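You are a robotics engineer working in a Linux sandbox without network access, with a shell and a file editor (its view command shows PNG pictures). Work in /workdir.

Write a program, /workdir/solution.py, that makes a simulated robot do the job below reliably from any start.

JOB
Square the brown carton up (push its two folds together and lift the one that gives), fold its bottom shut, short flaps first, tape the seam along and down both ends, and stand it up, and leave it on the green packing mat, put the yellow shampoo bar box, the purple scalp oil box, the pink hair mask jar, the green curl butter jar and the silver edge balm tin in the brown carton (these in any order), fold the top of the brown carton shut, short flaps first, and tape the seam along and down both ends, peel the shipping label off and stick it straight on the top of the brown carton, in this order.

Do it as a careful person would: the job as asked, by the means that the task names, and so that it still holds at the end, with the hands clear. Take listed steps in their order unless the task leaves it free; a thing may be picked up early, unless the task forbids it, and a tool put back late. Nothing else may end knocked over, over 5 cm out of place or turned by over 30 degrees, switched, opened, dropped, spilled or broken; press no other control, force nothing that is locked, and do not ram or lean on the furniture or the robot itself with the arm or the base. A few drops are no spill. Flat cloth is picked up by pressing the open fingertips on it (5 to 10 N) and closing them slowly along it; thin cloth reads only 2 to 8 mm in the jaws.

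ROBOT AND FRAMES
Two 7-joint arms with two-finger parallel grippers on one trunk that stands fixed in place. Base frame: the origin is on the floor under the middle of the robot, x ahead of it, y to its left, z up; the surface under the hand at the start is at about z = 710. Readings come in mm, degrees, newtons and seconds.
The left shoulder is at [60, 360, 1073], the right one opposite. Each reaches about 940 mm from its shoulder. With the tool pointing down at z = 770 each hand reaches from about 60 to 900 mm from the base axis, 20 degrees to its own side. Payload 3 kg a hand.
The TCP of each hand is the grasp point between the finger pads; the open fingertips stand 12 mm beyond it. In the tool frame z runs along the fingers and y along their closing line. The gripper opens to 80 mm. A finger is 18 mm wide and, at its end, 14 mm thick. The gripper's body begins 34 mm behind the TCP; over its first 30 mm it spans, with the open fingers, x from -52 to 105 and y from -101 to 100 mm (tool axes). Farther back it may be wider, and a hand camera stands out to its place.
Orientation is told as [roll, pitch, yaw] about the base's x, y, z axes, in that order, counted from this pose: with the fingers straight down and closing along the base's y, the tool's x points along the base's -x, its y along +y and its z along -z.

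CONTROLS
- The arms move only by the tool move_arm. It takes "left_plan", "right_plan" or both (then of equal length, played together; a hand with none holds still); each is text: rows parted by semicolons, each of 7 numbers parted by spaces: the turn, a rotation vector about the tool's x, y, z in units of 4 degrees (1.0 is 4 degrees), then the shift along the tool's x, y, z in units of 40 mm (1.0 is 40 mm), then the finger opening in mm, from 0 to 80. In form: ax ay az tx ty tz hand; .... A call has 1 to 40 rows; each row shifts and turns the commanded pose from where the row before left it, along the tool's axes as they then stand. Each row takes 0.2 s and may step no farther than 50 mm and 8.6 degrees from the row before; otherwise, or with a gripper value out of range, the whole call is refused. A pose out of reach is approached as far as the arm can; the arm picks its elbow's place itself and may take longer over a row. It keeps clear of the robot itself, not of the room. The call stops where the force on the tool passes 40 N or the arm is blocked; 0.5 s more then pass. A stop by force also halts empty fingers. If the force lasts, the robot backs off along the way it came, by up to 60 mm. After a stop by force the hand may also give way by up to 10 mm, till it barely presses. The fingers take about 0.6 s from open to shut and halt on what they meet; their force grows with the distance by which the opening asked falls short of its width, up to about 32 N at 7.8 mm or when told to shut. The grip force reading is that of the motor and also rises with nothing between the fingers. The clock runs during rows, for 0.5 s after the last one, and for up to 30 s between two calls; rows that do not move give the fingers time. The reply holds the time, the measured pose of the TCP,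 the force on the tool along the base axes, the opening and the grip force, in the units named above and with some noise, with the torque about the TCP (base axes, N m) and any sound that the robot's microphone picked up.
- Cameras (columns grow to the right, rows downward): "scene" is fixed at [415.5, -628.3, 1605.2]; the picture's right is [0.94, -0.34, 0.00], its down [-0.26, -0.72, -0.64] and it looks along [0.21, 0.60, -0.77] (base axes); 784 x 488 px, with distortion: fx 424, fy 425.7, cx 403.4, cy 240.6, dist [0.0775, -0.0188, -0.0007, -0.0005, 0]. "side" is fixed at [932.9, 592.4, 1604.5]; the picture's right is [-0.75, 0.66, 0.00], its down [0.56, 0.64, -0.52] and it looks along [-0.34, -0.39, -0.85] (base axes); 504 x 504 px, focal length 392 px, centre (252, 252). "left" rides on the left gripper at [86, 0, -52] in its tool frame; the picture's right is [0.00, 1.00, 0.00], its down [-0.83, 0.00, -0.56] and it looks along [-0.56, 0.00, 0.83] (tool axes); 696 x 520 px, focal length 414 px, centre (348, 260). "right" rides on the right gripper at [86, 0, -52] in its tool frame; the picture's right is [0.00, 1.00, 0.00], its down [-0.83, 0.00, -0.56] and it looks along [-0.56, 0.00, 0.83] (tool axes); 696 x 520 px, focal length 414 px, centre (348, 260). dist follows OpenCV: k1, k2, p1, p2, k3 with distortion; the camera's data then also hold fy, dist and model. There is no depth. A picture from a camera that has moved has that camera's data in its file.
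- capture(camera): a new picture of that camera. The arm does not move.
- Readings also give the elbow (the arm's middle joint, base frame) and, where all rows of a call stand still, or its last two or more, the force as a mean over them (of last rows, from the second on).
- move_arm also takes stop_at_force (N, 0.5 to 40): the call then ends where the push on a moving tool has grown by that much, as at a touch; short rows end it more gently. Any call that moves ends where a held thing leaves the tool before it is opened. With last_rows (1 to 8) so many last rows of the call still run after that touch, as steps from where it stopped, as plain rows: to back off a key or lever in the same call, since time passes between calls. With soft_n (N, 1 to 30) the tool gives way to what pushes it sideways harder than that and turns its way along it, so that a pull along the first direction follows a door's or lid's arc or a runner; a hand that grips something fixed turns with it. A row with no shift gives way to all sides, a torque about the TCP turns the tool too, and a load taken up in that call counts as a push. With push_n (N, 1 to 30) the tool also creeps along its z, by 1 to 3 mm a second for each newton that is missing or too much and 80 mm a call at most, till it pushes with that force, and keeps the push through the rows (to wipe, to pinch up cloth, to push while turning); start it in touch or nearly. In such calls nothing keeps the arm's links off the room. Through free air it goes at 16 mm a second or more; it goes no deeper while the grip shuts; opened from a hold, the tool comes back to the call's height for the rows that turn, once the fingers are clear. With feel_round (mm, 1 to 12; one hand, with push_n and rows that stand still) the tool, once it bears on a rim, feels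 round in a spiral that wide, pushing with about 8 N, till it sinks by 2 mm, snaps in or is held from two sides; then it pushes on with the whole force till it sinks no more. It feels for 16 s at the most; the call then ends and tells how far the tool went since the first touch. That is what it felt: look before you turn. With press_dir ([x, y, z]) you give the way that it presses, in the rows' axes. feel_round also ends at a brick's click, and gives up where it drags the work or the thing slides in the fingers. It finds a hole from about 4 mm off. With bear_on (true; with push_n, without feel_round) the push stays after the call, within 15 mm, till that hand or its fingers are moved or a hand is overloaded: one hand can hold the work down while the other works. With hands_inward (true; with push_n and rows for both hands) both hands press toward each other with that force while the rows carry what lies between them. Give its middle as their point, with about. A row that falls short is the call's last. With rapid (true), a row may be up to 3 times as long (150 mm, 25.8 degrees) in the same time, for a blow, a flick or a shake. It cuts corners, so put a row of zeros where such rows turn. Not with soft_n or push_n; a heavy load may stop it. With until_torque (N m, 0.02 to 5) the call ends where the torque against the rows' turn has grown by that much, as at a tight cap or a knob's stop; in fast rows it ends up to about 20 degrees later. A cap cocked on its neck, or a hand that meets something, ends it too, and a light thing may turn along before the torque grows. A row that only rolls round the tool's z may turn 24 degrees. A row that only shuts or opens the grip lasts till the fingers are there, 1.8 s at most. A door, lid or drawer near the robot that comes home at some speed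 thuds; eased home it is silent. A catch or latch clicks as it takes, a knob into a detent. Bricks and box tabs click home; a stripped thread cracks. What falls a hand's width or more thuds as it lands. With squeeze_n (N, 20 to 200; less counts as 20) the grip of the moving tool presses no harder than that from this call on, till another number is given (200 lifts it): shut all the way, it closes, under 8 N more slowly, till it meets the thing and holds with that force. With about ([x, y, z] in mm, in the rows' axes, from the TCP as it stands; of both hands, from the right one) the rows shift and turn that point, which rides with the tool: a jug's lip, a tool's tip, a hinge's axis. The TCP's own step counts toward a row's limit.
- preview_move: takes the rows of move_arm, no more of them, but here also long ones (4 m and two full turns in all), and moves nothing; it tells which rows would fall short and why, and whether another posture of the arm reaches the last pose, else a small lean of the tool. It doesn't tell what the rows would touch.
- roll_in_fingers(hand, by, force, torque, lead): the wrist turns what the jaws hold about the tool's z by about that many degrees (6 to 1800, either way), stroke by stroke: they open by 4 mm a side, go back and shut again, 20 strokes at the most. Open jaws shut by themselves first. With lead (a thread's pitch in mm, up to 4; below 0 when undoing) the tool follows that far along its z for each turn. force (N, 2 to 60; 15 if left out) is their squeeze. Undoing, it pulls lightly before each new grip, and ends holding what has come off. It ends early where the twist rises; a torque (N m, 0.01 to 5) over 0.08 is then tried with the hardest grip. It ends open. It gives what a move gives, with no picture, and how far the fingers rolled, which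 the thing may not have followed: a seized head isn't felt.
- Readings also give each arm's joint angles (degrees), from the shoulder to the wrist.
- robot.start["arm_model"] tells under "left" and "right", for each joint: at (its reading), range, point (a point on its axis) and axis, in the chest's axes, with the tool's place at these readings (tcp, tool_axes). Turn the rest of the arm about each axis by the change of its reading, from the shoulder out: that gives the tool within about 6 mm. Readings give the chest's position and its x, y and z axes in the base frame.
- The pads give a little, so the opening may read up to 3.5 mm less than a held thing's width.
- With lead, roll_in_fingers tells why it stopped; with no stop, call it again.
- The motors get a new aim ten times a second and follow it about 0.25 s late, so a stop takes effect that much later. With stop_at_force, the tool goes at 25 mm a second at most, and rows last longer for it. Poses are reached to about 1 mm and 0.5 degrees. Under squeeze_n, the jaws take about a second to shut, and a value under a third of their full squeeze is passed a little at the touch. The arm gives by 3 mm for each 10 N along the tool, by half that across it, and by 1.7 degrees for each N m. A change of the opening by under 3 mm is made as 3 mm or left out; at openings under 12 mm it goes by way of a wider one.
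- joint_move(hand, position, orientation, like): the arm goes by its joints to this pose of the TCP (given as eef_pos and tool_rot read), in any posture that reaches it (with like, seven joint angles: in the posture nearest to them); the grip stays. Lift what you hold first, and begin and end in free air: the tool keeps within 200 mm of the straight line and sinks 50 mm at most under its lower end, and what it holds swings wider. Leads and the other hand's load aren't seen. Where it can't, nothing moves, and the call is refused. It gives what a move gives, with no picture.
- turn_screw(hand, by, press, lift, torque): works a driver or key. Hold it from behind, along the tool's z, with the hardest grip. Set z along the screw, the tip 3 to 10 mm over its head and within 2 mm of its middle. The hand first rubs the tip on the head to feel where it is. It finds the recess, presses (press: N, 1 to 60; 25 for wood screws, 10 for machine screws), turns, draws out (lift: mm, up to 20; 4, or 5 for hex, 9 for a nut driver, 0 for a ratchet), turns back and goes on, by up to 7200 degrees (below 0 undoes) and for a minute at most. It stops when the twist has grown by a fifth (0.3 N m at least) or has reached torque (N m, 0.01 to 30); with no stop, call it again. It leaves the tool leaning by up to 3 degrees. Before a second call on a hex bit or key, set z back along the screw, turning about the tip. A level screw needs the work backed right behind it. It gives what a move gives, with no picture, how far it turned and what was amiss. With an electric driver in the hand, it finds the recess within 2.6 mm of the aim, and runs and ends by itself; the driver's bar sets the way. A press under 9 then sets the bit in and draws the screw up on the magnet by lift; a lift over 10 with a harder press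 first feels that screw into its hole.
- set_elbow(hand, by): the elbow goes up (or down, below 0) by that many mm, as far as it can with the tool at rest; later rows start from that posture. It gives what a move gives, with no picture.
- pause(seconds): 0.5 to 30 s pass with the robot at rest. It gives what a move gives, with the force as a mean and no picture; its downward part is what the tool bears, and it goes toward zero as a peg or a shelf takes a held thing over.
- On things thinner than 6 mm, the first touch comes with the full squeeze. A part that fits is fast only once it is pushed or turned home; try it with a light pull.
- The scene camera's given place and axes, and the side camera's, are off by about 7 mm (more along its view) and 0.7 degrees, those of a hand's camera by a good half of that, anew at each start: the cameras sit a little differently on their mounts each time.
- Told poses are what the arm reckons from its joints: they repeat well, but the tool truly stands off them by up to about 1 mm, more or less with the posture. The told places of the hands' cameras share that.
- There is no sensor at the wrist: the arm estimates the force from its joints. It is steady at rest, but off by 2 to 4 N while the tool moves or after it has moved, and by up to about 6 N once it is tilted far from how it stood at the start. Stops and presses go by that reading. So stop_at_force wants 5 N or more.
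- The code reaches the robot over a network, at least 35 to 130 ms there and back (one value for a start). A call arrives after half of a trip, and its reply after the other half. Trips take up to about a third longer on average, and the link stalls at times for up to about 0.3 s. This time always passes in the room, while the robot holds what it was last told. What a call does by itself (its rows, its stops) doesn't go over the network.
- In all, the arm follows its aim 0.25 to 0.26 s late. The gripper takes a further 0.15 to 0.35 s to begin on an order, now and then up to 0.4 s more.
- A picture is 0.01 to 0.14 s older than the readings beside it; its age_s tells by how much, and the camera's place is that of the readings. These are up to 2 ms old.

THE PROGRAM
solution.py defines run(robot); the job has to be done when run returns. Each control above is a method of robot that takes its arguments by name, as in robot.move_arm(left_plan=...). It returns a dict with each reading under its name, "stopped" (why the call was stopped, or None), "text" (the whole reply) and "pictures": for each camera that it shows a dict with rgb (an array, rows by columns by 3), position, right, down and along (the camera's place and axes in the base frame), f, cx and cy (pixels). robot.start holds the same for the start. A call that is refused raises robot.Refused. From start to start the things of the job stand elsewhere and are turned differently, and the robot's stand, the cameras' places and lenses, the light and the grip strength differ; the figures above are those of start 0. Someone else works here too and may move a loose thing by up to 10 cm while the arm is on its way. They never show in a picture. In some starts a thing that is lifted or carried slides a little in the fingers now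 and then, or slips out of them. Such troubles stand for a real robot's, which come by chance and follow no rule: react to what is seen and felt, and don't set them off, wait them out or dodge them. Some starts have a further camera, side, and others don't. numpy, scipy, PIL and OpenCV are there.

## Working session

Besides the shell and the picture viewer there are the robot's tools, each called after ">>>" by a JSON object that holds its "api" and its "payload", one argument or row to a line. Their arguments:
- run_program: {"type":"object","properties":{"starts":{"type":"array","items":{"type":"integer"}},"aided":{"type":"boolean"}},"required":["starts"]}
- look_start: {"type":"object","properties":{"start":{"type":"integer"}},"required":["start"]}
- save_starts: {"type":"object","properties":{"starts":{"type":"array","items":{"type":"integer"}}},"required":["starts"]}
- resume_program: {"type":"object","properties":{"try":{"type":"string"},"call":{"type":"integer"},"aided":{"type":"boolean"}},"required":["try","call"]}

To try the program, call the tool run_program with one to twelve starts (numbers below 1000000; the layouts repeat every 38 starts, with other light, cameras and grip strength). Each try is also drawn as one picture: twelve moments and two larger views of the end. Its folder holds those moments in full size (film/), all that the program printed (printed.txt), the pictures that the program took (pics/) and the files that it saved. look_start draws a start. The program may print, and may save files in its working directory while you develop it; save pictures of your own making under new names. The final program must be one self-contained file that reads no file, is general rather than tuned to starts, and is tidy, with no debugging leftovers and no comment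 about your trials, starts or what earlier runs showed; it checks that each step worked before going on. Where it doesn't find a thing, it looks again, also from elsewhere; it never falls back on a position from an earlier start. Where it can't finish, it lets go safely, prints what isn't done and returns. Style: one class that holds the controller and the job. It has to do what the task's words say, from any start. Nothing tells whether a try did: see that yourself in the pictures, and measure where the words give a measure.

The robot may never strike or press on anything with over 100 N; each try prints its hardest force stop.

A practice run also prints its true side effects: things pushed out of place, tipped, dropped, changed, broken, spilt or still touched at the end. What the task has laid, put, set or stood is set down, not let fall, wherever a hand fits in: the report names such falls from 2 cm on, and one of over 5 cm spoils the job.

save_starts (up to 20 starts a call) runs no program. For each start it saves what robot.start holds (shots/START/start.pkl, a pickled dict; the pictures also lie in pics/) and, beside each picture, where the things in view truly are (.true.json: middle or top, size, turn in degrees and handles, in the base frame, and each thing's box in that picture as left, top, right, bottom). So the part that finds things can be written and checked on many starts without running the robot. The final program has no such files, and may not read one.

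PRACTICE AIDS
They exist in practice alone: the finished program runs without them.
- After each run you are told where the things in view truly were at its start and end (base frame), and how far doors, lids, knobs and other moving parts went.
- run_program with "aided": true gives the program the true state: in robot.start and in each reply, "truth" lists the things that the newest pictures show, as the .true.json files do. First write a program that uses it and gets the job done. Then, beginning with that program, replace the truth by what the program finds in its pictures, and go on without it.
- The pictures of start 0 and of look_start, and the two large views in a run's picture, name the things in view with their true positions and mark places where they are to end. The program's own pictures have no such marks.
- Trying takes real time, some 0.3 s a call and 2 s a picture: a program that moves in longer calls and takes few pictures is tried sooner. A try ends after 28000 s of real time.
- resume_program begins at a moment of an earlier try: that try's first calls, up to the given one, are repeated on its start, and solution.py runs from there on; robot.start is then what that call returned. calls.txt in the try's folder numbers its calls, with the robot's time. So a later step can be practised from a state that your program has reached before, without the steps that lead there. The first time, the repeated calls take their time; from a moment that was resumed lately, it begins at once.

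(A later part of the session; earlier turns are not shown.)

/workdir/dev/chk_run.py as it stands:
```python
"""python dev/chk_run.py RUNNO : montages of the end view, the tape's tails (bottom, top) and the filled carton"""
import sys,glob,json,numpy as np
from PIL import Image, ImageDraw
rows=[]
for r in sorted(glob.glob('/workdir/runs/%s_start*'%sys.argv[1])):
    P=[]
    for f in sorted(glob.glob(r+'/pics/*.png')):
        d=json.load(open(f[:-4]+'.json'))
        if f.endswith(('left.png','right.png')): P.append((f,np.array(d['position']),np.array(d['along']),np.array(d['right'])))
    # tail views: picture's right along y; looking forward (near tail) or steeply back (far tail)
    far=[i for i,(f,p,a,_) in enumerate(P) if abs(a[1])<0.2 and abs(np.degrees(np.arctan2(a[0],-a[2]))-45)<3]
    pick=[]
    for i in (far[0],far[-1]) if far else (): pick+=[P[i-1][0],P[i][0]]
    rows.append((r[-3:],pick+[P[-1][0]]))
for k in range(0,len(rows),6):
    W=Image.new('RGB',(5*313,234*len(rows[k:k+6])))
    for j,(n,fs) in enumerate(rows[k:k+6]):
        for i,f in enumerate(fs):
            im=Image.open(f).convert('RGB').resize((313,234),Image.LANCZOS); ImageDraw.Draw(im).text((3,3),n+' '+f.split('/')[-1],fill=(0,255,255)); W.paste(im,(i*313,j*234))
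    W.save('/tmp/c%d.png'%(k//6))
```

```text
The carton is packed, taped and labelled.

start 215: the program ran to its end; ended at 846 s after 469 calls; force stops 0; side effects: none; picture: runs/095_start215/film.png
truly, at the start (base frame, mm): brown carton middle [577.0, 69.0, 714.0], turned -94.0 degrees; green packing mat top [610.0, 5.0, 712.0], turned -90.0 degrees; yellow shampoo bar box middle [605.0, 290.0, 725.0], turned -4.0 degrees; brown carton inside top [532.0, 72.0, 790.0], turned -94.0 degrees; purple scalp oil box middle [840.0, 322.0, 727.0], turned -83.0 degrees; pink hair mask jar middle [380.0, 71.0, 731.0], turned 166.0 degrees; green curl butter jar middle [371.0, 299.0, 731.0], turned 134.0 degrees; silver edge balm tin middle [652.0, 413.0, 724.0], turned 139.0 degrees; shipping label middle [607.0, -440.0, 785.0], turned -94.0 degrees; brown carton back bottom flap middle [477.0, -74.0, 723.0], turned to 0.0 degrees (shut 90.0, open 0.0); brown carton right bottom flap middle [479.0, -105.0, 716.0], turned to -0.0 degrees (shut 90.0, open 0.0); brown carton back wall middle [566.0, -81.0, 723.0], turned to 178.0 degrees (shut 90.0, open 0.0); brown carton right wall middle [564.0, -111.0, 716.0], turned to 2.0 degrees (shut 90.0, open 0.0); brown carton front bottom flap middle [488.0, 75.0, 714.0], turned to 0.0 degrees (shut 90.0, open 0.0); brown carton left bottom flap middle [494.0, 105.0, 720.0], turned to 0.0 degrees (shut 90.0, open 0.0); brown carton back top flap middle [655.0, -87.0, 723.0], turned to 0.0 degrees (shut 90.0, open 0.0)
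truly, at the end (base frame, mm): brown carton middle [612.0, -137.0, 764.0], turned 179.0 degrees; green packing mat top [610.0, 5.0, 712.0], turned -90.0 degrees; yellow shampoo bar box middle [542.0, -51.0, 734.0], turned 90.0 degrees; brown carton inside top [613.0, -60.0, 720.0], turned 179.0 degrees; purple scalp oil box middle [614.0, -52.0, 774.0], turned 88.0 degrees; pink hair mask jar middle [613.0, -52.0, 736.0], turned -104.0 degrees; green curl butter jar middle [548.0, -52.0, 770.0], turned -136.0 degrees; silver edge balm tin middle [672.0, -54.0, 733.0], turned -131.0 degrees; shipping label middle [607.0, -440.0, 785.0], turned -94.0 degrees; brown carton back top flap middle [607.0, -13.0, 839.0], turned to 51.2 degrees (shut 90.0, open 0.0); brown carton front top flap middle [612.0, -106.0, 838.0], turned to 52.8 degrees (shut 90.0, open 0.0); red tape gun middle [591.0, -285.0, 739.0], turned 2.0 degrees; brown carton back wall middle [607.0, 17.0, 764.0], turned to 92.6 degrees (shut 90.0, open 0.0); brown carton right top flap middle [541.0, -58.0, 812.0], turned to 88.7 degrees (shut 90.0, open 0.0); label feeder middle [633.0, -442.0, 747.0], turned -94.0 degrees; brown carton left top flap middle [678.0, -62.0, 812.0], turned to 88.8 degrees (shut 90.0, open 0.0)
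truly, parts that move: brown carton back bottom flap turns from 90 (shut) to 0 (open) degrees: 0 at the start, -1.7 to 90.3 on the way, 90 at the end; brown carton right bottom flap turns from 90 (shut) to 0 (open) degrees: -0 at the start, -0 to 151 on the way, 89.7 at the end; brown carton back wall turns from 90 (shut) to 0 (open) degrees: 178 at the start, 45 to 178 on the way, 92.6 at the end; brown carton right wall turns from 90 (shut) to 0 (open) degrees: 2 at the start, 2 to 135 on the way, 87.4 at the end; brown carton front bottom flap turns from 90 (shut) to 0 (open) degrees: 0 at the start, -1.2 to 90.3 on the way, 90 at the end; brown carton left bottom flap turns from 90 (shut) to 0 (open) degrees: 0 at the start, 0 to 156 on the way, 89.7 at the end; brown carton back top flap turns from 90 (shut) to 0 (open) degrees: 0 at the start, -34.2 to 90.3 on the way, 51.2 at the end; brown carton left wall turns from 90 (shut) to 0 (open) degrees: 2 at the start, 2 to 135 on the way, 87.4 at the end
Interrupted, as the hand missed the tape gun.
Interrupted, as the hand missed the tape gun.
Interrupted, as the hand missed the tape gun.
Interrupted, as the hand missed the tape gun.
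Interrupted, as the hand missed the tape gun.
Interrupted, as the hand missed the tape gun.
Interrupted, as the hand missed the tape gun.
Interrupted, as the hand missed the tape gun.
Interrupted, as the hand missed the tape gun.
Interrupted, as the hand missed the tape gun.
Interrupted, as the hand missed the tape gun.
Interrupted, as the hand missed the tape gun.
Stopped, as the hand missed the tape gun. Not done: tape the top, stick the label on, leave the carton on the mat.

start 216: the program ran to its end; ended at 866 s after 443 calls; force stops 0; side effects: none; picture: runs/095_start216/film.png
truly, at the start (base frame, mm): brown carton middle [633.0, 121.0, 714.0], turned -78.0 degrees; green packing mat top [660.0, 105.0, 712.0], turned -90.0 degrees; yellow shampoo bar box middle [653.0, 545.0, 725.0], turned -129.0 degrees; brown carton inside top [590.0, 111.0, 790.0], turned -78.0 degrees; purple scalp oil box middle [854.0, 391.0, 727.0], turned 28.0 degrees; pink hair mask jar middle [448.0, 248.0, 731.0], turned -99.0 degrees; green curl butter jar middle [500.0, 397.0, 731.0], turned -81.0 degrees; silver edge balm tin middle [648.0, 425.0, 724.0], turned 121.0 degrees; shipping label middle [575.0, -348.0, 785.0], turned -87.0 degrees; brown carton back wall middle [665.0, -26.0, 723.0], turned to 178.0 degrees (shut 90.0, open 0.0); brown carton back top flap middle [752.0, -7.0, 723.0], turned to 0.0 degrees (shut 90.0, open 0.0); brown carton back bottom flap middle [578.0, -45.0, 723.0], turned to 0.0 degrees (shut 90.0, open 0.0); red tape gun middle [660.0, -199.0, 739.0], turned 0.0 degrees; brown carton front top flap middle [720.0, 139.0, 714.0], turned to 0.0 degrees (shut 90.0, open 0.0); carton leaflet middle [958.0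, 18.0, 843.0], turned -95.0 degrees; brown carton left wall middle [627.0, 150.0, 720.0], turned to 2.0 degrees (shut 90.0, open 0.0)
truly, at the end (base frame, mm): brown carton middle [634.0, -50.0, 764.0], turned 179.0 degrees; green packing mat top [660.0, 105.0, 712.0], turned -90.0 degrees; yellow shampoo bar box middle [566.0, 37.0, 734.0], turned -90.0 degrees; purple scalp oil box middle [641.0, 39.0, 774.0], turned -91.0 degrees; pink hair mask jar middle [637.0, 37.0, 736.0], turned -8.0 degrees; green curl butter jar middle [572.0, 35.0, 770.0], turned 8.0 degrees; silver edge balm tin middle [695.0, 35.0, 733.0], turned -150.0 degrees; shipping label middle [619.0, -1.0, 817.0], turned -91.0 degrees; brown carton back top flap middle [630.0, 66.0, 815.0], turned to 90.2 degrees (shut 90.0, open 0.0); brown carton front top flap middle [635.0, -11.0, 815.0], turned to 90.3 degrees (shut 90.0, open 0.0); red tape gun middle [663.0, -211.0, 739.0], turned 0.0 degrees; brown carton back wall middle [630.0, 104.0, 764.0], turned to 92.5 degrees (shut 90.0, open 0.0); label feeder middle [601.0, -346.0, 747.0], turned -87.0 degrees; brown carton right top flap middle [564.0, 30.0, 811.0], turned to 89.9 degrees (shut 90.0, open 0.0); brown carton left top flap middle [701.0, 25.0, 811.0], turned to 90.0 degrees (shut 90.0, open 0.0); brown carton right wall middle [526.0, 29.0, 764.0], turned to 87.5 degrees (shut 90.0, open 0.0)
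truly, parts that move: brown carton back wall turns from 90 (shut) to 0 (open) degrees: 178 at the start, 45 to 178 on the way, 92.5 at the end; brown carton back top flap turns from 90 (shut) to 0 (open) degrees: 0 at the start, -33.8 to 90.3 on the way, 90.2 at the end; brown carton back bottom flap turns from 90 (shut) to 0 (open) degrees: 0 at the start, -2.3 to 90.3 on the way, 90 at the end; brown carton front top flap turns from 90 (shut) to 0 (open) degrees: 0 at the start, -34 to 90.6 on the way, 90.3 at the end; brown carton left wall turns from 90 (shut) to 0 (open) degrees: 2 at the start, 2 to 135 on the way, 87.5 at the end; brown carton left bottom flap turns from 90 (shut) to 0 (open) degrees: 0 at the start, 0 to 149.6 on the way, 89.7 at the end; brown carton front bottom flap turns from 90 (shut) to 0 (open) degrees: 0 at the start, -1.2 to 90.3 on the way, 90 at the end; brown carton left top flap turns from 90 (shut) to 0 (open) degrees: 0 at the start, -143.4 to 130.1 on the way, 90 at the end
Interrupted, as the hand missed the yellow box.
The carton is packed, taped and labelled.

start 217: the program ran to its end; ended at 937 s after 479 calls; force stops 0; side effects: none; picture: runs/095_start217/film.png
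truly, at the start (base frame, mm): brown carton middle [644.0, 168.0, 714.0], turned -92.0 degrees; green packing mat top [660.0, 155.0, 712.0], turned -90.0 degrees; yellow shampoo bar box middle [501.0, 569.0, 725.0], turned 0.0 degrees; brown carton inside top [600.0, 170.0, 790.0], turned -92.0 degrees; purple scalp oil box middle [795.0, 533.0, 727.0], turned -126.0 degrees; pink hair mask jar middle [468.0, 83.0, 731.0], turned 42.0 degrees; green curl butter jar middle [440.0, 397.0, 731.0], turned 169.0 degrees; silver edge balm tin middle [681.0, 483.0, 724.0], turned 90.0 degrees; shipping label middle [592.0, -295.0, 785.0], turned -95.0 degrees; brown carton back bottom flap middle [551.0, 21.0, 723.0], turned to 0.0 degrees (shut 90.0, open 0.0); brown carton back wall middle [640.0, 19.0, 723.0], turned to 178.0 degrees (shut 90.0, open 0.0); red tape gun middle [698.0, -148.0, 739.0], turned -2.0 degrees; brown carton back top flap middle [728.0, 16.0, 723.0], turned to 0.0 degrees (shut 90.0, open 0.0); brown carton front bottom flap middle [556.0, 171.0, 714.0], turned to 0.0 degrees (shut 90.0, open 0.0); brown carton left bottom flap middle [561.0, 201.0, 720.0], turned to 0.0 degrees (shut 90.0, open 0.0); label feeder middle [618.0, -298.0, 747.0], turned -95.0 degrees
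truly, at the end (base frame, mm): brown carton middle [634.0, -1.0, 764.0], turned 177.0 degrees; green packing mat top [660.0, 155.0, 712.0], turned -90.0 degrees; yellow shampoo bar box middle [565.0, 89.0, 734.0], turned 86.0 degrees; brown carton inside top [637.0, 76.0, 720.0], turned 177.0 degrees; purple scalp oil box middle [640.0, 83.0, 774.0], turned -92.0 degrees; pink hair mask jar middle [635.0, 79.0, 736.0], turned 130.0 degrees; green curl butter jar middle [572.0, 87.0, 770.0], turned -102.0 degrees; silver edge balm tin middle [698.0, 81.0, 733.0], turned 172.0 degrees; shipping label middle [634.0, 47.0, 817.0], turned -93.0 degrees; brown carton front top flap middle [636.0, 38.0, 815.0], turned to 90.2 degrees (shut 90.0, open 0.0); brown carton back top flap middle [633.0, 115.0, 815.0], turned to 90.1 degrees (shut 90.0, open 0.0); brown carton back wall middle [635.0, 153.0, 764.0], turned to 92.5 degrees (shut 90.0, open 0.0); label feeder middle [618.0, -298.0, 747.0], turned -95.0 degrees; red tape gun middle [704.0, -160.0, 739.0], turned -2.0 degrees; brown carton right top flap middle [566.0, 81.0, 811.0], turned to 89.9 degrees (shut 90.0, open 0.0); brown carton left top flap middle [703.0, 72.0, 811.0], turned to 89.9 degrees (shut 90.0, open 0.0)
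truly, parts that move: brown carton back bottom flap turns from 90 (shut) to 0 (open) degrees: 0 at the start, -2.4 to 90.4 on the way, 90 at the end; brown carton back wall turns from 90 (shut) to 0 (open) degrees: 178 at the start, 45.1 to 178 on the way, 92.5 at the end; brown carton back top flap turns from 90 (shut) to 0 (open) degrees: 0 at the start, -34.5 to 90.3 on the way, 90.1 at the end; brown carton front bottom flap turns from 90 (shut) to 0 (open) degrees: 0 at the start, -1.3 to 90.4 on the way, 90 at the end; brown carton left bottom flap turns from 90 (shut) to 0 (open) degrees: 0 at the start, 0 to 149.8 on the way, 89.7 at the end; brown carton left wall turns from 90 (shut) to 0 (open) degrees: 2 at the start, 2 to 134.9 on the way, 87.5 at the end; brown carton right bottom flap turns from 90 (shut) to 0 (open) degrees: -0 at the start, -0 to 154.8 on the way, 89.7 at the end; brown carton right wall turns from 90 (shut) to 0 (open) degrees: 2 at the start, 2 to 134.9 on the way, 87.5 at the end
Interrupted, as the hand missed the silver tin.
Interrupted, as a hand did not get where it was sent (stopped in row 5 (left hand): the held thing left the tool; the commanded pose is now the measured one).
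The carton is packed, taped and labelled.

start 218: the program ran to its end; ended at 547 s after 302 calls; force stops 0; side effects: none; picture: runs/095_start218/film.png
truly, at the start (base frame, mm): brown carton middle [624.0, 121.0, 714.0], turned -99.0 degrees; green packing mat top [660.0, 55.0, 712.0], turned -90.0 degrees; yellow shampoo bar box middle [743.0, 443.0, 725.0], turned -3.0 degrees; brown carton inside top [580.0, 128.0, 790.0], turned -99.0 degrees; purple scalp oil box middle [681.0, 324.0, 727.0], turned 159.0 degrees; pink hair mask jar middle [469.0, 297.0, 731.0], turned 44.0 degrees; green curl butter jar middle [538.0, 427.0, 731.0], turned 76.0 degrees; silver edge balm tin middle [459.0, 169.0, 724.0], turned -141.0 degrees; shipping label middle [479.0, -404.0, 785.0], turned -94.0 degrees; brown carton back bottom flap middle [512.0, -12.0, 723.0], turned to 0.0 degrees (shut 90.0, open 0.0); brown carton right bottom flap middle [511.0, -43.0, 716.0], turned to -0.0 degrees (shut 90.0, open 0.0); brown carton back wall middle [600.0, -27.0, 723.0], turned to 178.0 degrees (shut 90.0, open 0.0); brown carton right wall middle [595.0, -57.0, 716.0], turned to 2.0 degrees (shut 90.0, open 0.0); brown carton back top flap middle [688.0, -41.0, 723.0], turned to 0.0 degrees (shut 90.0, open 0.0); red tape gun middle [669.0, -239.0, 739.0], turned 0.0 degrees; brown carton left bottom flap middle [546.0, 165.0, 720.0], turned to 0.0 degrees (shut 90.0, open 0.0)
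truly, at the end (base frame, mm): brown carton middle [639.0, -98.0, 838.0], turned -1.0 degrees; green packing mat top [660.0, 55.0, 712.0], turned -90.0 degrees; yellow shampoo bar box middle [743.0, 443.0, 725.0], turned -3.0 degrees; brown carton inside top [640.0, -21.0, 883.0], turned -1.0 degrees; purple scalp oil box middle [681.0, 324.0, 727.0], turned 159.0 degrees; pink hair mask jar middle [469.0, 297.0, 731.0], turned 44.0 degrees; green curl butter jar middle [538.0, 427.0, 731.0], turned 76.0 degrees; silver edge balm tin middle [431.0, 197.0, 724.0], turned -135.0 degrees; shipping label middle [479.0, -404.0, 785.0], turned -94.0 degrees; brown carton left wall middle [536.0, -19.0, 838.0], turned to 88.1 degrees (shut 90.0, open 0.0); brown carton left bottom flap middle [574.0, -21.0, 885.0], turned to 90.9 degrees (shut 90.0, open 0.0); red tape gun middle [414.0, 84.0, 739.0], turned -128.0 degrees; brown carton left top flap middle [536.0, -19.0, 754.0], turned to 0.0 degrees (shut 90.0, open 0.0); brown carton back bottom flap middle [646.0, 17.0, 889.0], turned to 90.3 degrees (shut 90.0, open 0.0); brown carton front bottom flap middle [639.0, -60.0, 889.0], turned to 90.3 degrees (shut 90.0, open 0.0); brown carton back wall middle [646.0, 56.0, 838.0], turned to 91.9 degrees (shut 90.0, open 0.0)
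truly, parts that move: brown carton back bottom flap turns from 90 (shut) to 0 (open) degrees: 0 at the start, -0.5 to 90.4 on the way, 90.3 at the end; brown carton right bottom flap turns from 90 (shut) to 0 (open) degrees: -0 at the start, -0 to 148.3 on the way, 90.3 at the end; brown carton back wall turns from 90 (shut) to 0 (open) degrees: 178 at the start, 45 to 178 on the way, 91.9 at the end; brown carton right wall turns from 90 (shut) to 0 (open) degrees: 2 at the start, 2 to 135 on the way, 88.1 at the end; brown carton back top flap turns from 90 (shut) to 0 (open) degrees: 0 at the start, 0 to 1.2 on the way, 1.2 at the end; brown carton left bottom flap turns from 90 (shut) to 0 (open) degrees: 0 at the start, 0 to 155.1 on the way, 90.9 at the end; brown carton front bottom flap turns from 90 (shut) to 0 (open) degrees: 0 at the start, -1.2 to 90.4 on the way, 90.3 at the end; brown carton left wall turns from 90 (shut) to 0 (open) degrees: 2 at the start, 2 to 135 on the way, 88.1 at the end
Interrupted, as a hand did not get where it was sent (stopped in row 2 (right hand): the held thing left the tool; the commanded pose is now the measured one).
Interrupted, as a hand did not get where it was sent (out of reach).
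Interrupted, as a hand did not get where it was sent (out of reach).
Interrupted, as a hand did not get where it was sent (out of reach).
Interrupted, as a hand did not get where it was sent (out of reach).
Interrupted, as a hand did not get where it was sent (out of reach).
Interrupted, as a hand did not get where it was sent (out of reach).
Interrupted, as a hand did not get where it was sent (out of reach).
Interrupted, as a hand did not get where it was sent (out of reach).
Interrupted, as a hand did not get where it was sent (out of reach).
Interrupted, as a hand did not get where it was sent (out of reach).
Interrupted, as a hand did not get where it was sent (out of reach).
Interrupted, as a hand did not get where it was sent (out of reach).
Stopped, as a hand did not get where it was sent (out of reach). Not done: tape the bottom, stand the carton up, put the goods in, fold the top, tape the top, stick the label on, leave the carton on the mat.

start 219: the program ran to its end; ended at 815 s after 429 calls; force stops 0; side effects: none; picture: runs/095_start219/film.png
truly, at the start (base frame, mm): brown carton middle [641.0, 48.0, 714.0], turned -82.0 degrees; green packing mat top [660.0, 5.0, 712.0], turned -90.0 degrees; yellow shampoo bar box middle [654.0, 446.0, 725.0], turned 154.0 degrees; brown carton inside top [597.0, 42.0, 790.0], turned -82.0 degrees; purple scalp oil box middle [692.0, 280.0, 727.0], turned -33.0 degrees; pink hair mask jar middle [505.0, 448.0, 731.0], turned 69.0 degrees; green curl butter jar middle [445.0, 248.0, 731.0], turned 81.0 degrees; silver edge balm tin middle [368.0, 231.0, 724.0], turned 177.0 degrees; shipping label middle [612.0, -440.0, 785.0], turned -91.0 degrees; brown carton back bottom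 flap middle [574.0, -112.0, 723.0], turned to 0.0 degrees (shut 90.0, open 0.0); brown carton right bottom flap middle [581.0, -141.0, 716.0], turned to -0.0 degrees (shut 90.0, open 0.0); brown carton front bottom flap middle [553.0, 36.0, 714.0], turned to 0.0 degrees (shut 90.0, open 0.0); brown carton left bottom flap middle [553.0, 67.0, 720.0], turned to 0.0 degrees (shut 90.0, open 0.0); brown carton back wall middle [662.0, -100.0, 723.0], turned to 178.0 degrees (shut 90.0, open 0.0); brown carton right wall middle [666.0, -130.0, 716.0], turned to 2.0 degrees (shut 90.0, open 0.0); brown carton left wall middle [637.0, 78.0, 720.0], turned to 2.0 degrees (shut 90.0, open 0.0)
truly, at the end (base frame, mm): brown carton middle [632.0, -132.0, 764.0], turned 180.0 degrees; green packing mat top [660.0, 5.0, 712.0], turned -90.0 degrees; yellow shampoo bar box middle [563.0, -46.0, 734.0], turned -91.0 degrees; brown carton inside top [632.0, -55.0, 720.0], turned 180.0 degrees; purple scalp oil box middle [636.0, -46.0, 774.0], turned 90.0 degrees; pink hair mask jar middle [634.0, -45.0, 736.0], turned 160.0 degrees; green curl butter jar middle [568.0, -48.0, 770.0], turned 172.0 degrees; silver edge balm tin middle [692.0, -47.0, 733.0], turned -92.0 degrees; shipping label middle [628.0, -87.0, 817.0], turned -89.0 degrees; brown carton front top flap middle [632.0, -93.0, 815.0], turned to 90.2 degrees (shut 90.0, open 0.0); brown carton back top flap middle [626.0, -16.0, 815.0], turned to 90.1 degrees (shut 90.0, open 0.0); brown carton back wall middle [626.0, 22.0, 764.0], turned to 92.5 degrees (shut 90.0, open 0.0); red tape gun middle [695.0, -304.0, 739.0], turned 0.0 degrees; brown carton right top flap middle [560.0, -53.0, 811.0], turned to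 89.9 degrees (shut 90.0, open 0.0); label feeder middle [638.0, -440.0, 747.0], turned -91.0 degrees; brown carton left top flap middle [697.0, -56.0, 811.0], turned to 89.9 degrees (shut 90.0, open 0.0)
truly, parts that move: brown carton back bottom flap turns from 90 (shut) to 0 (open) degrees: 0 at the start, -2.4 to 90.3 on the way, 90 at the end; brown carton right bottom flap turns from 90 (shut) to 0 (open) degrees: -0 at the start, -0 to 149 on the way, 89.7 at the end; brown carton front bottom flap turns from 90 (shut) to 0 (open) degrees: 0 at the start, -1.3 to 90.3 on the way, 90 at the end; brown carton left bottom flap turns from 90 (shut) to 0 (open) degrees: 0 at the start, 0 to 154 on the way, 89.7 at the end; brown carton back wall turns from 90 (shut) to 0 (open) degrees: 178 at the start, 45 to 178 on the way, 92.5 at the end; brown carton right wall turns from 90 (shut) to 0 (open) degrees: 2 at the start, 2 to 135 on the way, 87.5 at the end; brown carton left wall turns from 90 (shut) to 0 (open) degrees: 2 at the start, 2 to 135 on the way, 87.5 at the end; brown carton left top flap turns from 90 (shut) to 0 (open) degrees: 0 at the start, -141.5 to 129.9 on the way, 89.9 at the end
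Interrupted, as a hand did not get where it was sent (out of reach).
The carton is packed, taped and labelled.

start 220: the program ran to its end; ended at 912 s after 459 calls; force stops 0; side effects: none; picture: runs/095_start220/film.png
truly, at the start (base frame, mm): green packing mat top [610.0, -45.0, 712.0], turned -90.0 degrees; yellow shampoo bar box middle [339.0, 102.0, 725.0], turned -129.0 degrees; brown carton inside top [609.0, -20.0, 790.0], turned -179.0 degrees; purple scalp oil box middle [648.0, 247.0, 727.0], turned -178.0 degrees; pink hair mask jar middle [487.0, 392.0, 731.0], turned 58.0 degrees; green curl butter jar middle [794.0, 310.0, 731.0], turned 179.0 degrees; silver edge balm tin middle [614.0, 395.0, 724.0], turned 41.0 degrees; shipping label middle [465.0, -497.0, 785.0], turned -76.0 degrees; brown carton left top flap middle [641.0, -149.0, 720.0], turned to 0.0 degrees (shut 90.0, open 0.0); red tape gun middle [569.0, -335.0, 739.0], turned -1.0 degrees; brown carton front top flap middle [611.0, -153.0, 714.0], turned to 0.0 degrees (shut 90.0, open 0.0); brown carton left wall middle [640.0, -64.0, 720.0], turned to 2.0 degrees (shut 90.0, open 0.0); carton leaflet middle [895.0, -86.0, 843.0], turned -83.0 degrees; brown carton back top flap middle [462.0, -156.0, 723.0], turned to 0.0 degrees (shut 90.0, open 0.0); brown carton left bottom flap middle [638.0, 21.0, 720.0], turned to 0.0 degrees (shut 90.0, open 0.0); brown carton right top flap middle [431.0, -152.0, 716.0], turned to -0.0 degrees (shut 90.0, open 0.0)
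truly, at the end (base frame, mm): brown carton middle [624.0, -139.0, 764.0], turned 179.0 degrees; green packing mat top [610.0, -45.0, 712.0], turned -90.0 degrees; yellow shampoo bar box middle [556.0, -53.0, 734.0], turned -91.0 degrees; brown carton inside top [625.0, -62.0, 720.0], turned 179.0 degrees; purple scalp oil box middle [634.0, -54.0, 774.0], turned -93.0 degrees; pink hair mask jar middle [627.0, -52.0, 736.0], turned 147.0 degrees; green curl butter jar middle [563.0, -53.0, 770.0], turned -92.0 degrees; silver edge balm tin middle [688.0, -57.0, 733.0], turned 127.0 degrees; shipping label middle [624.0, -93.0, 817.0], turned -90.0 degrees; brown carton front top flap middle [624.0, -101.0, 815.0], turned to 90.2 degrees (shut 90.0, open 0.0); brown carton back top flap middle [622.0, -23.0, 815.0], turned to 90.1 degrees (shut 90.0, open 0.0); red tape gun middle [571.0, -340.0, 739.0], turned 0.0 degrees; brown carton back wall middle [623.0, 15.0, 764.0], turned to 91.5 degrees (shut 90.0, open 0.0); brown carton right top flap middle [555.0, -60.0, 811.0], turned to 89.9 degrees (shut 90.0, open 0.0); brown carton left top flap middle [692.0, -64.0, 811.0], turned to 89.9 degrees (shut 90.0, open 0.0); label feeder middle [490.0, -491.0, 747.0], turned -76.0 degrees
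truly, parts that move: brown carton left top flap turns from 90 (shut) to 0 (open) degrees: 0 at the start, -143.3 to 129.6 on the way, 89.9 at the end; brown carton front top flap turns from 90 (shut) to 0 (open) degrees: 0 at the start, -33.9 to 90.7 on the way, 90.2 at the end; brown carton left wall turns from 90 (shut) to 0 (open) degrees: 2 at the start, 2 to 135 on the way, 88.5 at the end; brown carton back top flap turns from 90 (shut) to 0 (open) degrees: 0 at the start, -33.7 to 90.3 on the way, 90.1 at the end; brown carton left bottom flap turns from 90 (shut) to 0 (open) degrees: 0 at the start, 0 to 151 on the way, 89.7 at the end; brown carton right top flap turns from 90 (shut) to 0 (open) degrees: -0 at the start, -139.4 to 104.4 on the way, 89.9 at the end; brown carton back bottom flap turns from 90 (shut) to 0 (open) degrees: 0 at the start, -1.6 to 90.4 on the way, 90 at the end; brown carton front bottom flap turns from 90 (shut) to 0 (open) degrees: 0 at the start, -1.2 to 90.4 on the way, 90 at the end
Interrupted, as the hand missed the green jar.
The carton is packed, taped and labelled.

start 221: the program ran to its end; ended at 894 s after 471 calls; force stops 1, the hardest at 40 N; side effects: none; picture: runs/095_start221/film.png
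truly, at the start (base frame, mm): brown carton middle [652.0, 71.0, 714.0], turned -171.0 degrees; green packing mat top [660.0, 55.0, 712.0], turned -90.0 degrees; yellow shampoo bar box middle [743.0, 396.0, 725.0], turned 170.0 degrees; brown carton inside top [645.0, 115.0, 790.0], turned -171.0 degrees; purple scalp oil box middle [854.0, 385.0, 727.0], turned 149.0 degrees; pink hair mask jar middle [408.0, 258.0, 731.0], turned 75.0 degrees; green curl butter jar middle [555.0, 455.0, 731.0], turned -140.0 degrees; silver edge balm tin middle [789.0, 291.0, 724.0], turned -84.0 degrees; shipping label middle [692.0, -395.0, 785.0], turned -106.0 degrees; brown carton back top flap middle [518.0, -40.0, 723.0], turned to 0.0 degrees (shut 90.0, open 0.0); brown carton right top flap middle [488.0, -41.0, 716.0], turned to -0.0 degrees (shut 90.0, open 0.0); brown carton back wall middle [504.0, 47.0, 723.0], turned to 178.0 degrees (shut 90.0, open 0.0); brown carton front top flap middle [666.0, -17.0, 714.0], turned to 0.0 degrees (shut 90.0, open 0.0); brown carton back bottom flap middle [490.0, 135.0, 723.0], turned to 0.0 degrees (shut 90.0, open 0.0); brown carton right bottom flap middle [461.0, 126.0, 716.0], turned to -0.0 degrees (shut 90.0, open 0.0); brown carton left top flap middle [695.0, -8.0, 720.0], turned to 0.0 degrees (shut 90.0, open 0.0)
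truly, at the end (base frame, mm): brown carton middle [646.0, -100.0, 764.0], turned 178.0 degrees; green packing mat top [660.0, 55.0, 712.0], turned -90.0 degrees; yellow shampoo bar box middle [578.0, -14.0, 734.0], turned -92.0 degrees; brown carton inside top [648.0, -23.0, 720.0], turned 178.0 degrees; purple scalp oil box middle [650.0, -17.0, 774.0], turned 88.0 degrees; pink hair mask jar middle [649.0, -20.0, 736.0], turned -121.0 degrees; green curl butter jar middle [584.0, -16.0, 770.0], turned -51.0 degrees; silver edge balm tin middle [711.0, -18.0, 733.0], turned 7.0 degrees; shipping label middle [645.0, -53.0, 817.0], turned -91.0 degrees; brown carton front top flap middle [647.0, -61.0, 815.0], turned to 90.3 degrees (shut 90.0, open 0.0); brown carton back top flap middle [643.0, 16.0, 815.0], turned to 90.1 degrees (shut 90.0, open 0.0); brown carton back wall middle [644.0, 54.0, 764.0], turned to 92.6 degrees (shut 90.0, open 0.0); red tape gun middle [697.0, -240.0, 739.0], turned 0.0 degrees; brown carton right top flap middle [576.0, -19.0, 811.0], turned to 90.0 degrees (shut 90.0, open 0.0); brown carton left top flap middle [714.0, -26.0, 811.0], turned to 90.0 degrees (shut 90.0, open 0.0); label feeder middle [717.0, -402.0, 747.0], turned -106.0 degrees
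truly, parts that move: brown carton back top flap turns from 90 (shut) to 0 (open) degrees: 0 at the start, -33.7 to 90.3 on the way, 90.1 at the end; brown carton right top flap turns from 90 (shut) to 0 (open) degrees: -0 at the start, -139.7 to 104.5 on the way, 90 at the end; brown carton back wall turns from 90 (shut) to 0 (open) degrees: 178 at the start, 45 to 178 on the way, 92.6 at the end; brown carton front top flap turns from 90 (shut) to 0 (open) degrees: 0 at the start, -33.6 to 90.6 on the way, 90.3 at the end; brown carton back bottom flap turns from 90 (shut) to 0 (open) degrees: 0 at the start, -2.5 to 90.3 on the way, 90 at the end; brown carton right bottom flap turns from 90 (shut) to 0 (open) degrees: -0 at the start, -0 to 154.4 on the way, 89.7 at the end; brown carton left top flap turns from 90 (shut) to 0 (open) degrees: 0 at the start, -143.2 to 127.6 on the way, 90 at the end; brown carton front bottom flap turns from 90 (shut) to 0 (open) degrees: 0 at the start, -1.2 to 90.3 on the way, 90 at the end
Interrupted, as a hand did not get where it was sent (stopped in row 13 (left hand): the held thing left the tool; the commanded pose is now the measured one).
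The carton is packed, taped and labelled.

start 222: the program ran to its end; ended at 838 s after 444 calls; force stops 1, the hardest at 40 N; side effects: none; picture: runs/095_start222/film.png
truly, at the start (base frame, mm): brown carton middle [606.0, 19.0, 714.0], turned -91.0 degrees; green packing mat top [610.0, 5.0, 712.0], turned -90.0 degrees; yellow shampoo bar box middle [678.0, 326.0, 725.0], turned 122.0 degrees; brown carton inside top [562.0, 19.0, 790.0], turned -91.0 degrees; purple scalp oil box middle [512.0, 317.0, 727.0], turned -24.0 degrees; pink hair mask jar middle [428.0, -56.0, 731.0], turned -27.0 degrees; green curl butter jar middle [401.0, 276.0, 731.0], turned -152.0 degrees; silver edge balm tin middle [555.0, 483.0, 724.0], turned 106.0 degrees; shipping label middle [669.0, -474.0, 785.0], turned -89.0 degrees; brown carton back bottom flap middle [516.0, -130.0, 723.0], turned to 0.0 degrees (shut 90.0, open 0.0); brown carton back wall middle [605.0, -131.0, 723.0], turned to 178.0 degrees (shut 90.0, open 0.0); brown carton right bottom flap middle [520.0, -160.0, 716.0], turned to -0.0 degrees (shut 90.0, open 0.0); brown carton right wall middle [605.0, -161.0, 716.0], turned to 2.0 degrees (shut 90.0, open 0.0); brown carton front bottom flap middle [517.0, 20.0, 714.0], turned to 0.0 degrees (shut 90.0, open 0.0); brown carton left bottom flap middle [521.0, 50.0, 720.0], turned to 0.0 degrees (shut 90.0, open 0.0); brown carton back top flap middle [694.0, -132.0, 723.0], turned to 0.0 degrees (shut 90.0, open 0.0)
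truly, at the end (base frame, mm): brown carton middle [612.0, -134.0, 764.0], turned 179.0 degrees; green packing mat top [610.0, 5.0, 712.0], turned -90.0 degrees; yellow shampoo bar box middle [543.0, -47.0, 734.0], turned -90.0 degrees; brown carton inside top [613.0, -58.0, 720.0], turned 179.0 degrees; purple scalp oil box middle [620.0, -51.0, 774.0], turned 90.0 degrees; pink hair mask jar middle [613.0, -56.0, 736.0], turned 63.0 degrees; green curl butter jar middle [548.0, -50.0, 770.0], turned -61.0 degrees; silver edge balm tin middle [675.0, -51.0, 733.0], turned -163.0 degrees; shipping label middle [611.0, -88.0, 817.0], turned -91.0 degrees; brown carton front top flap middle [613.0, -96.0, 815.0], turned to 90.2 degrees (shut 90.0, open 0.0); brown carton back top flap middle [607.0, -19.0, 815.0], turned to 90.1 degrees (shut 90.0, open 0.0); red tape gun middle [573.0, -312.0, 739.0], turned 0.0 degrees; brown carton back wall middle [608.0, 19.0, 764.0], turned to 92.6 degrees (shut 90.0, open 0.0); brown carton right top flap middle [541.0, -55.0, 811.0], turned to 89.9 degrees (shut 90.0, open 0.0); brown carton left top flap middle [679.0, -60.0, 811.0], turned to 89.9 degrees (shut 90.0, open 0.0); label feeder middle [695.0, -474.0, 747.0], turned -89.0 degrees
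truly, parts that move: brown carton back bottom flap turns from 90 (shut) to 0 (open) degrees: 0 at the start, -2.3 to 90.3 on the way, 90 at the end; brown carton back wall turns from 90 (shut) to 0 (open) degrees: 178 at the start, 45 to 178 on the way, 92.6 at the end; brown carton right bottom flap turns from 90 (shut) to 0 (open) degrees: -0 at the start, -0 to 151.3 on the way, 89.7 at the end; brown carton right wall turns from 90 (shut) to 0 (open) degrees: 2 at the start, 2 to 135 on the way, 87.4 at the end; brown carton front bottom flap turns from 90 (shut) to 0 (open) degrees: 0 at the start, -1.2 to 90.3 on the way, 90 at the end; brown carton left bottom flap turns from 90 (shut) to 0 (open) degrees: 0 at the start, 0 to 152.6 on the way, 89.7 at the end; brown carton back top flap turns from 90 (shut) to 0 (open) degrees: 0 at the start, -34.4 to 90.3 on the way, 90.1 at the end; brown carton left wall turns from 90 (shut) to 0 (open) degrees: 2 at the start, 2 to 135 on the way, 87.4 at the end
The carton is packed, taped and labelled.

start 223: the program ran to its end; ended at 865 s after 433 calls; force stops 0; side effects: none; picture: runs/095_start223/film.png
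truly, at the start (base frame, mm): green packing mat top [610.0, 55.0, 712.0], turned -90.0 degrees; yellow shampoo bar box middle [570.0, 358.0, 725.0], turned -139.0 degrees; brown carton inside top [473.0, 62.0, 790.0], turned -6.0 degrees; purple scalp oil box middle [697.0, 382.0, 727.0], turned -116.0 degrees; pink hair mask jar middle [443.0, 322.0, 731.0], turned -14.0 degrees; green curl butter jar middle [605.0, 497.0, 731.0], turned 114.0 degrees; silver edge balm tin middle [510.0, 449.0, 724.0], turned 84.0 degrees; shipping label middle [491.0, -393.0, 785.0], turned -111.0 degrees; brown carton left bottom flap middle [439.0, 25.0, 720.0], turned to 0.0 degrees (shut 90.0, open 0.0); brown carton front bottom flap middle [468.0, 18.0, 714.0], turned to 0.0 degrees (shut 90.0, open 0.0); brown carton back bottom flap middle [618.0, 3.0, 723.0], turned to 0.0 degrees (shut 90.0, open 0.0); brown carton left wall middle [447.0, 109.0, 720.0], turned to 2.0 degrees (shut 90.0, open 0.0); brown carton right bottom flap middle [648.0, 4.0, 716.0], turned to -0.0 degrees (shut 90.0, open 0.0); brown carton back wall middle [626.0, 92.0, 723.0], turned to 178.0 degrees (shut 90.0, open 0.0); brown carton left top flap middle [455.0, 194.0, 720.0], turned to 0.0 degrees (shut 90.0, open 0.0); brown carton front top flap middle [485.0, 195.0, 714.0], turned to 0.0 degrees (shut 90.0, open 0.0)
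truly, at the end (base frame, mm): brown carton middle [614.0, -99.0, 764.0], turned -179.0 degrees; green packing mat top [610.0, 55.0, 712.0], turned -90.0 degrees; yellow shampoo bar box middle [546.0, -17.0, 734.0], turned -89.0 degrees; purple scalp oil box middle [617.0, -13.0, 774.0], turned -87.0 degrees; pink hair mask jar middle [614.0, -17.0, 736.0], turned 81.0 degrees; green curl butter jar middle [551.0, -16.0, 770.0], turned -155.0 degrees; silver edge balm tin middle [673.0, -14.0, 733.0], turned 174.0 degrees; shipping label middle [612.0, -55.0, 817.0], turned -89.0 degrees; brown carton back top flap middle [606.0, 16.0, 815.0], turned to 90.1 degrees (shut 90.0, open 0.0); brown carton front top flap middle [613.0, -61.0, 815.0], turned to 90.2 degrees (shut 90.0, open 0.0); brown carton back wall middle [605.0, 54.0, 764.0], turned to 92.3 degrees (shut 90.0, open 0.0); red tape gun middle [687.0, -234.0, 739.0], turned 0.0 degrees; brown carton right top flap middle [541.0, -22.0, 811.0], turned to 89.9 degrees (shut 90.0, open 0.0); label feeder middle [515.0, -403.0, 747.0], turned -111.0 degrees; brown carton left top flap middle [678.0, -23.0, 811.0], turned to 89.9 degrees (shut 90.0, open 0.0); brown carton right wall middle [503.0, -24.0, 764.0], turned to 87.7 degrees (shut 90.0, open 0.0)
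truly, parts that move: brown carton left bottom flap turns from 90 (shut) to 0 (open) degrees: 0 at the start, 0 to 156 on the way, 89.7 at the end; brown carton front bottom flap turns from 90 (shut) to 0 (open) degrees: 0 at the start, -1.2 to 90.4 on the way, 90 at the end; brown carton back bottom flap turns from 90 (shut) to 0 (open) degrees: 0 at the start, -1.9 to 90.4 on the way, 90 at the end; brown carton left wall turns from 90 (shut) to 0 (open) degrees: 2 at the start, 2 to 135 on the way, 87.7 at the end; brown carton right bottom flap turns from 90 (shut) to 0 (open) degrees: -0 at the start, -0.1 to 148.3 on the way, 89.7 at the end; brown carton back wall turns from 90 (shut) to 0 (open) degrees: 178 at the start, 45 to 178 on the way, 92.3 at the end; brown carton left top flap turns from 90 (shut) to 0 (open) degrees: 0 at the start, -142.3 to 133.1 on the way, 89.9 at the end; brown carton front top flap turns from 90 (shut) to 0 (open) degrees: 0 at the start, -34.6 to 90.7 on the way, 90.2 at the end
The carton is packed, taped and labelled.
```

```bash
cd /workdir; ls; wc -l src/*.py; ls runs | tail -30; python dev/chk_run.py 095
```

```text
dev
pics
runs
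shots
solution.py
src
start0
v
  240 src/a_geo.py
  495 src/b_vision.py
 1086 src/c_job.py
    4 src/y_run.py
   76 src/z_dev.py
 1901 total
092_start176
092_start177
092_start178
092_start179
092_start180
093_start179
094_start200
094_start201
094_start202
094_start203
094_start204
094_start205
094_start206
094_start207
094_start208
094_start209
094_start210
094_start211
095_start212
095_start213
095_start214
095_start215
095_start216
095_start217
095_start218
095_start219
095_start220
095_start221
095_start222
095_start223
```

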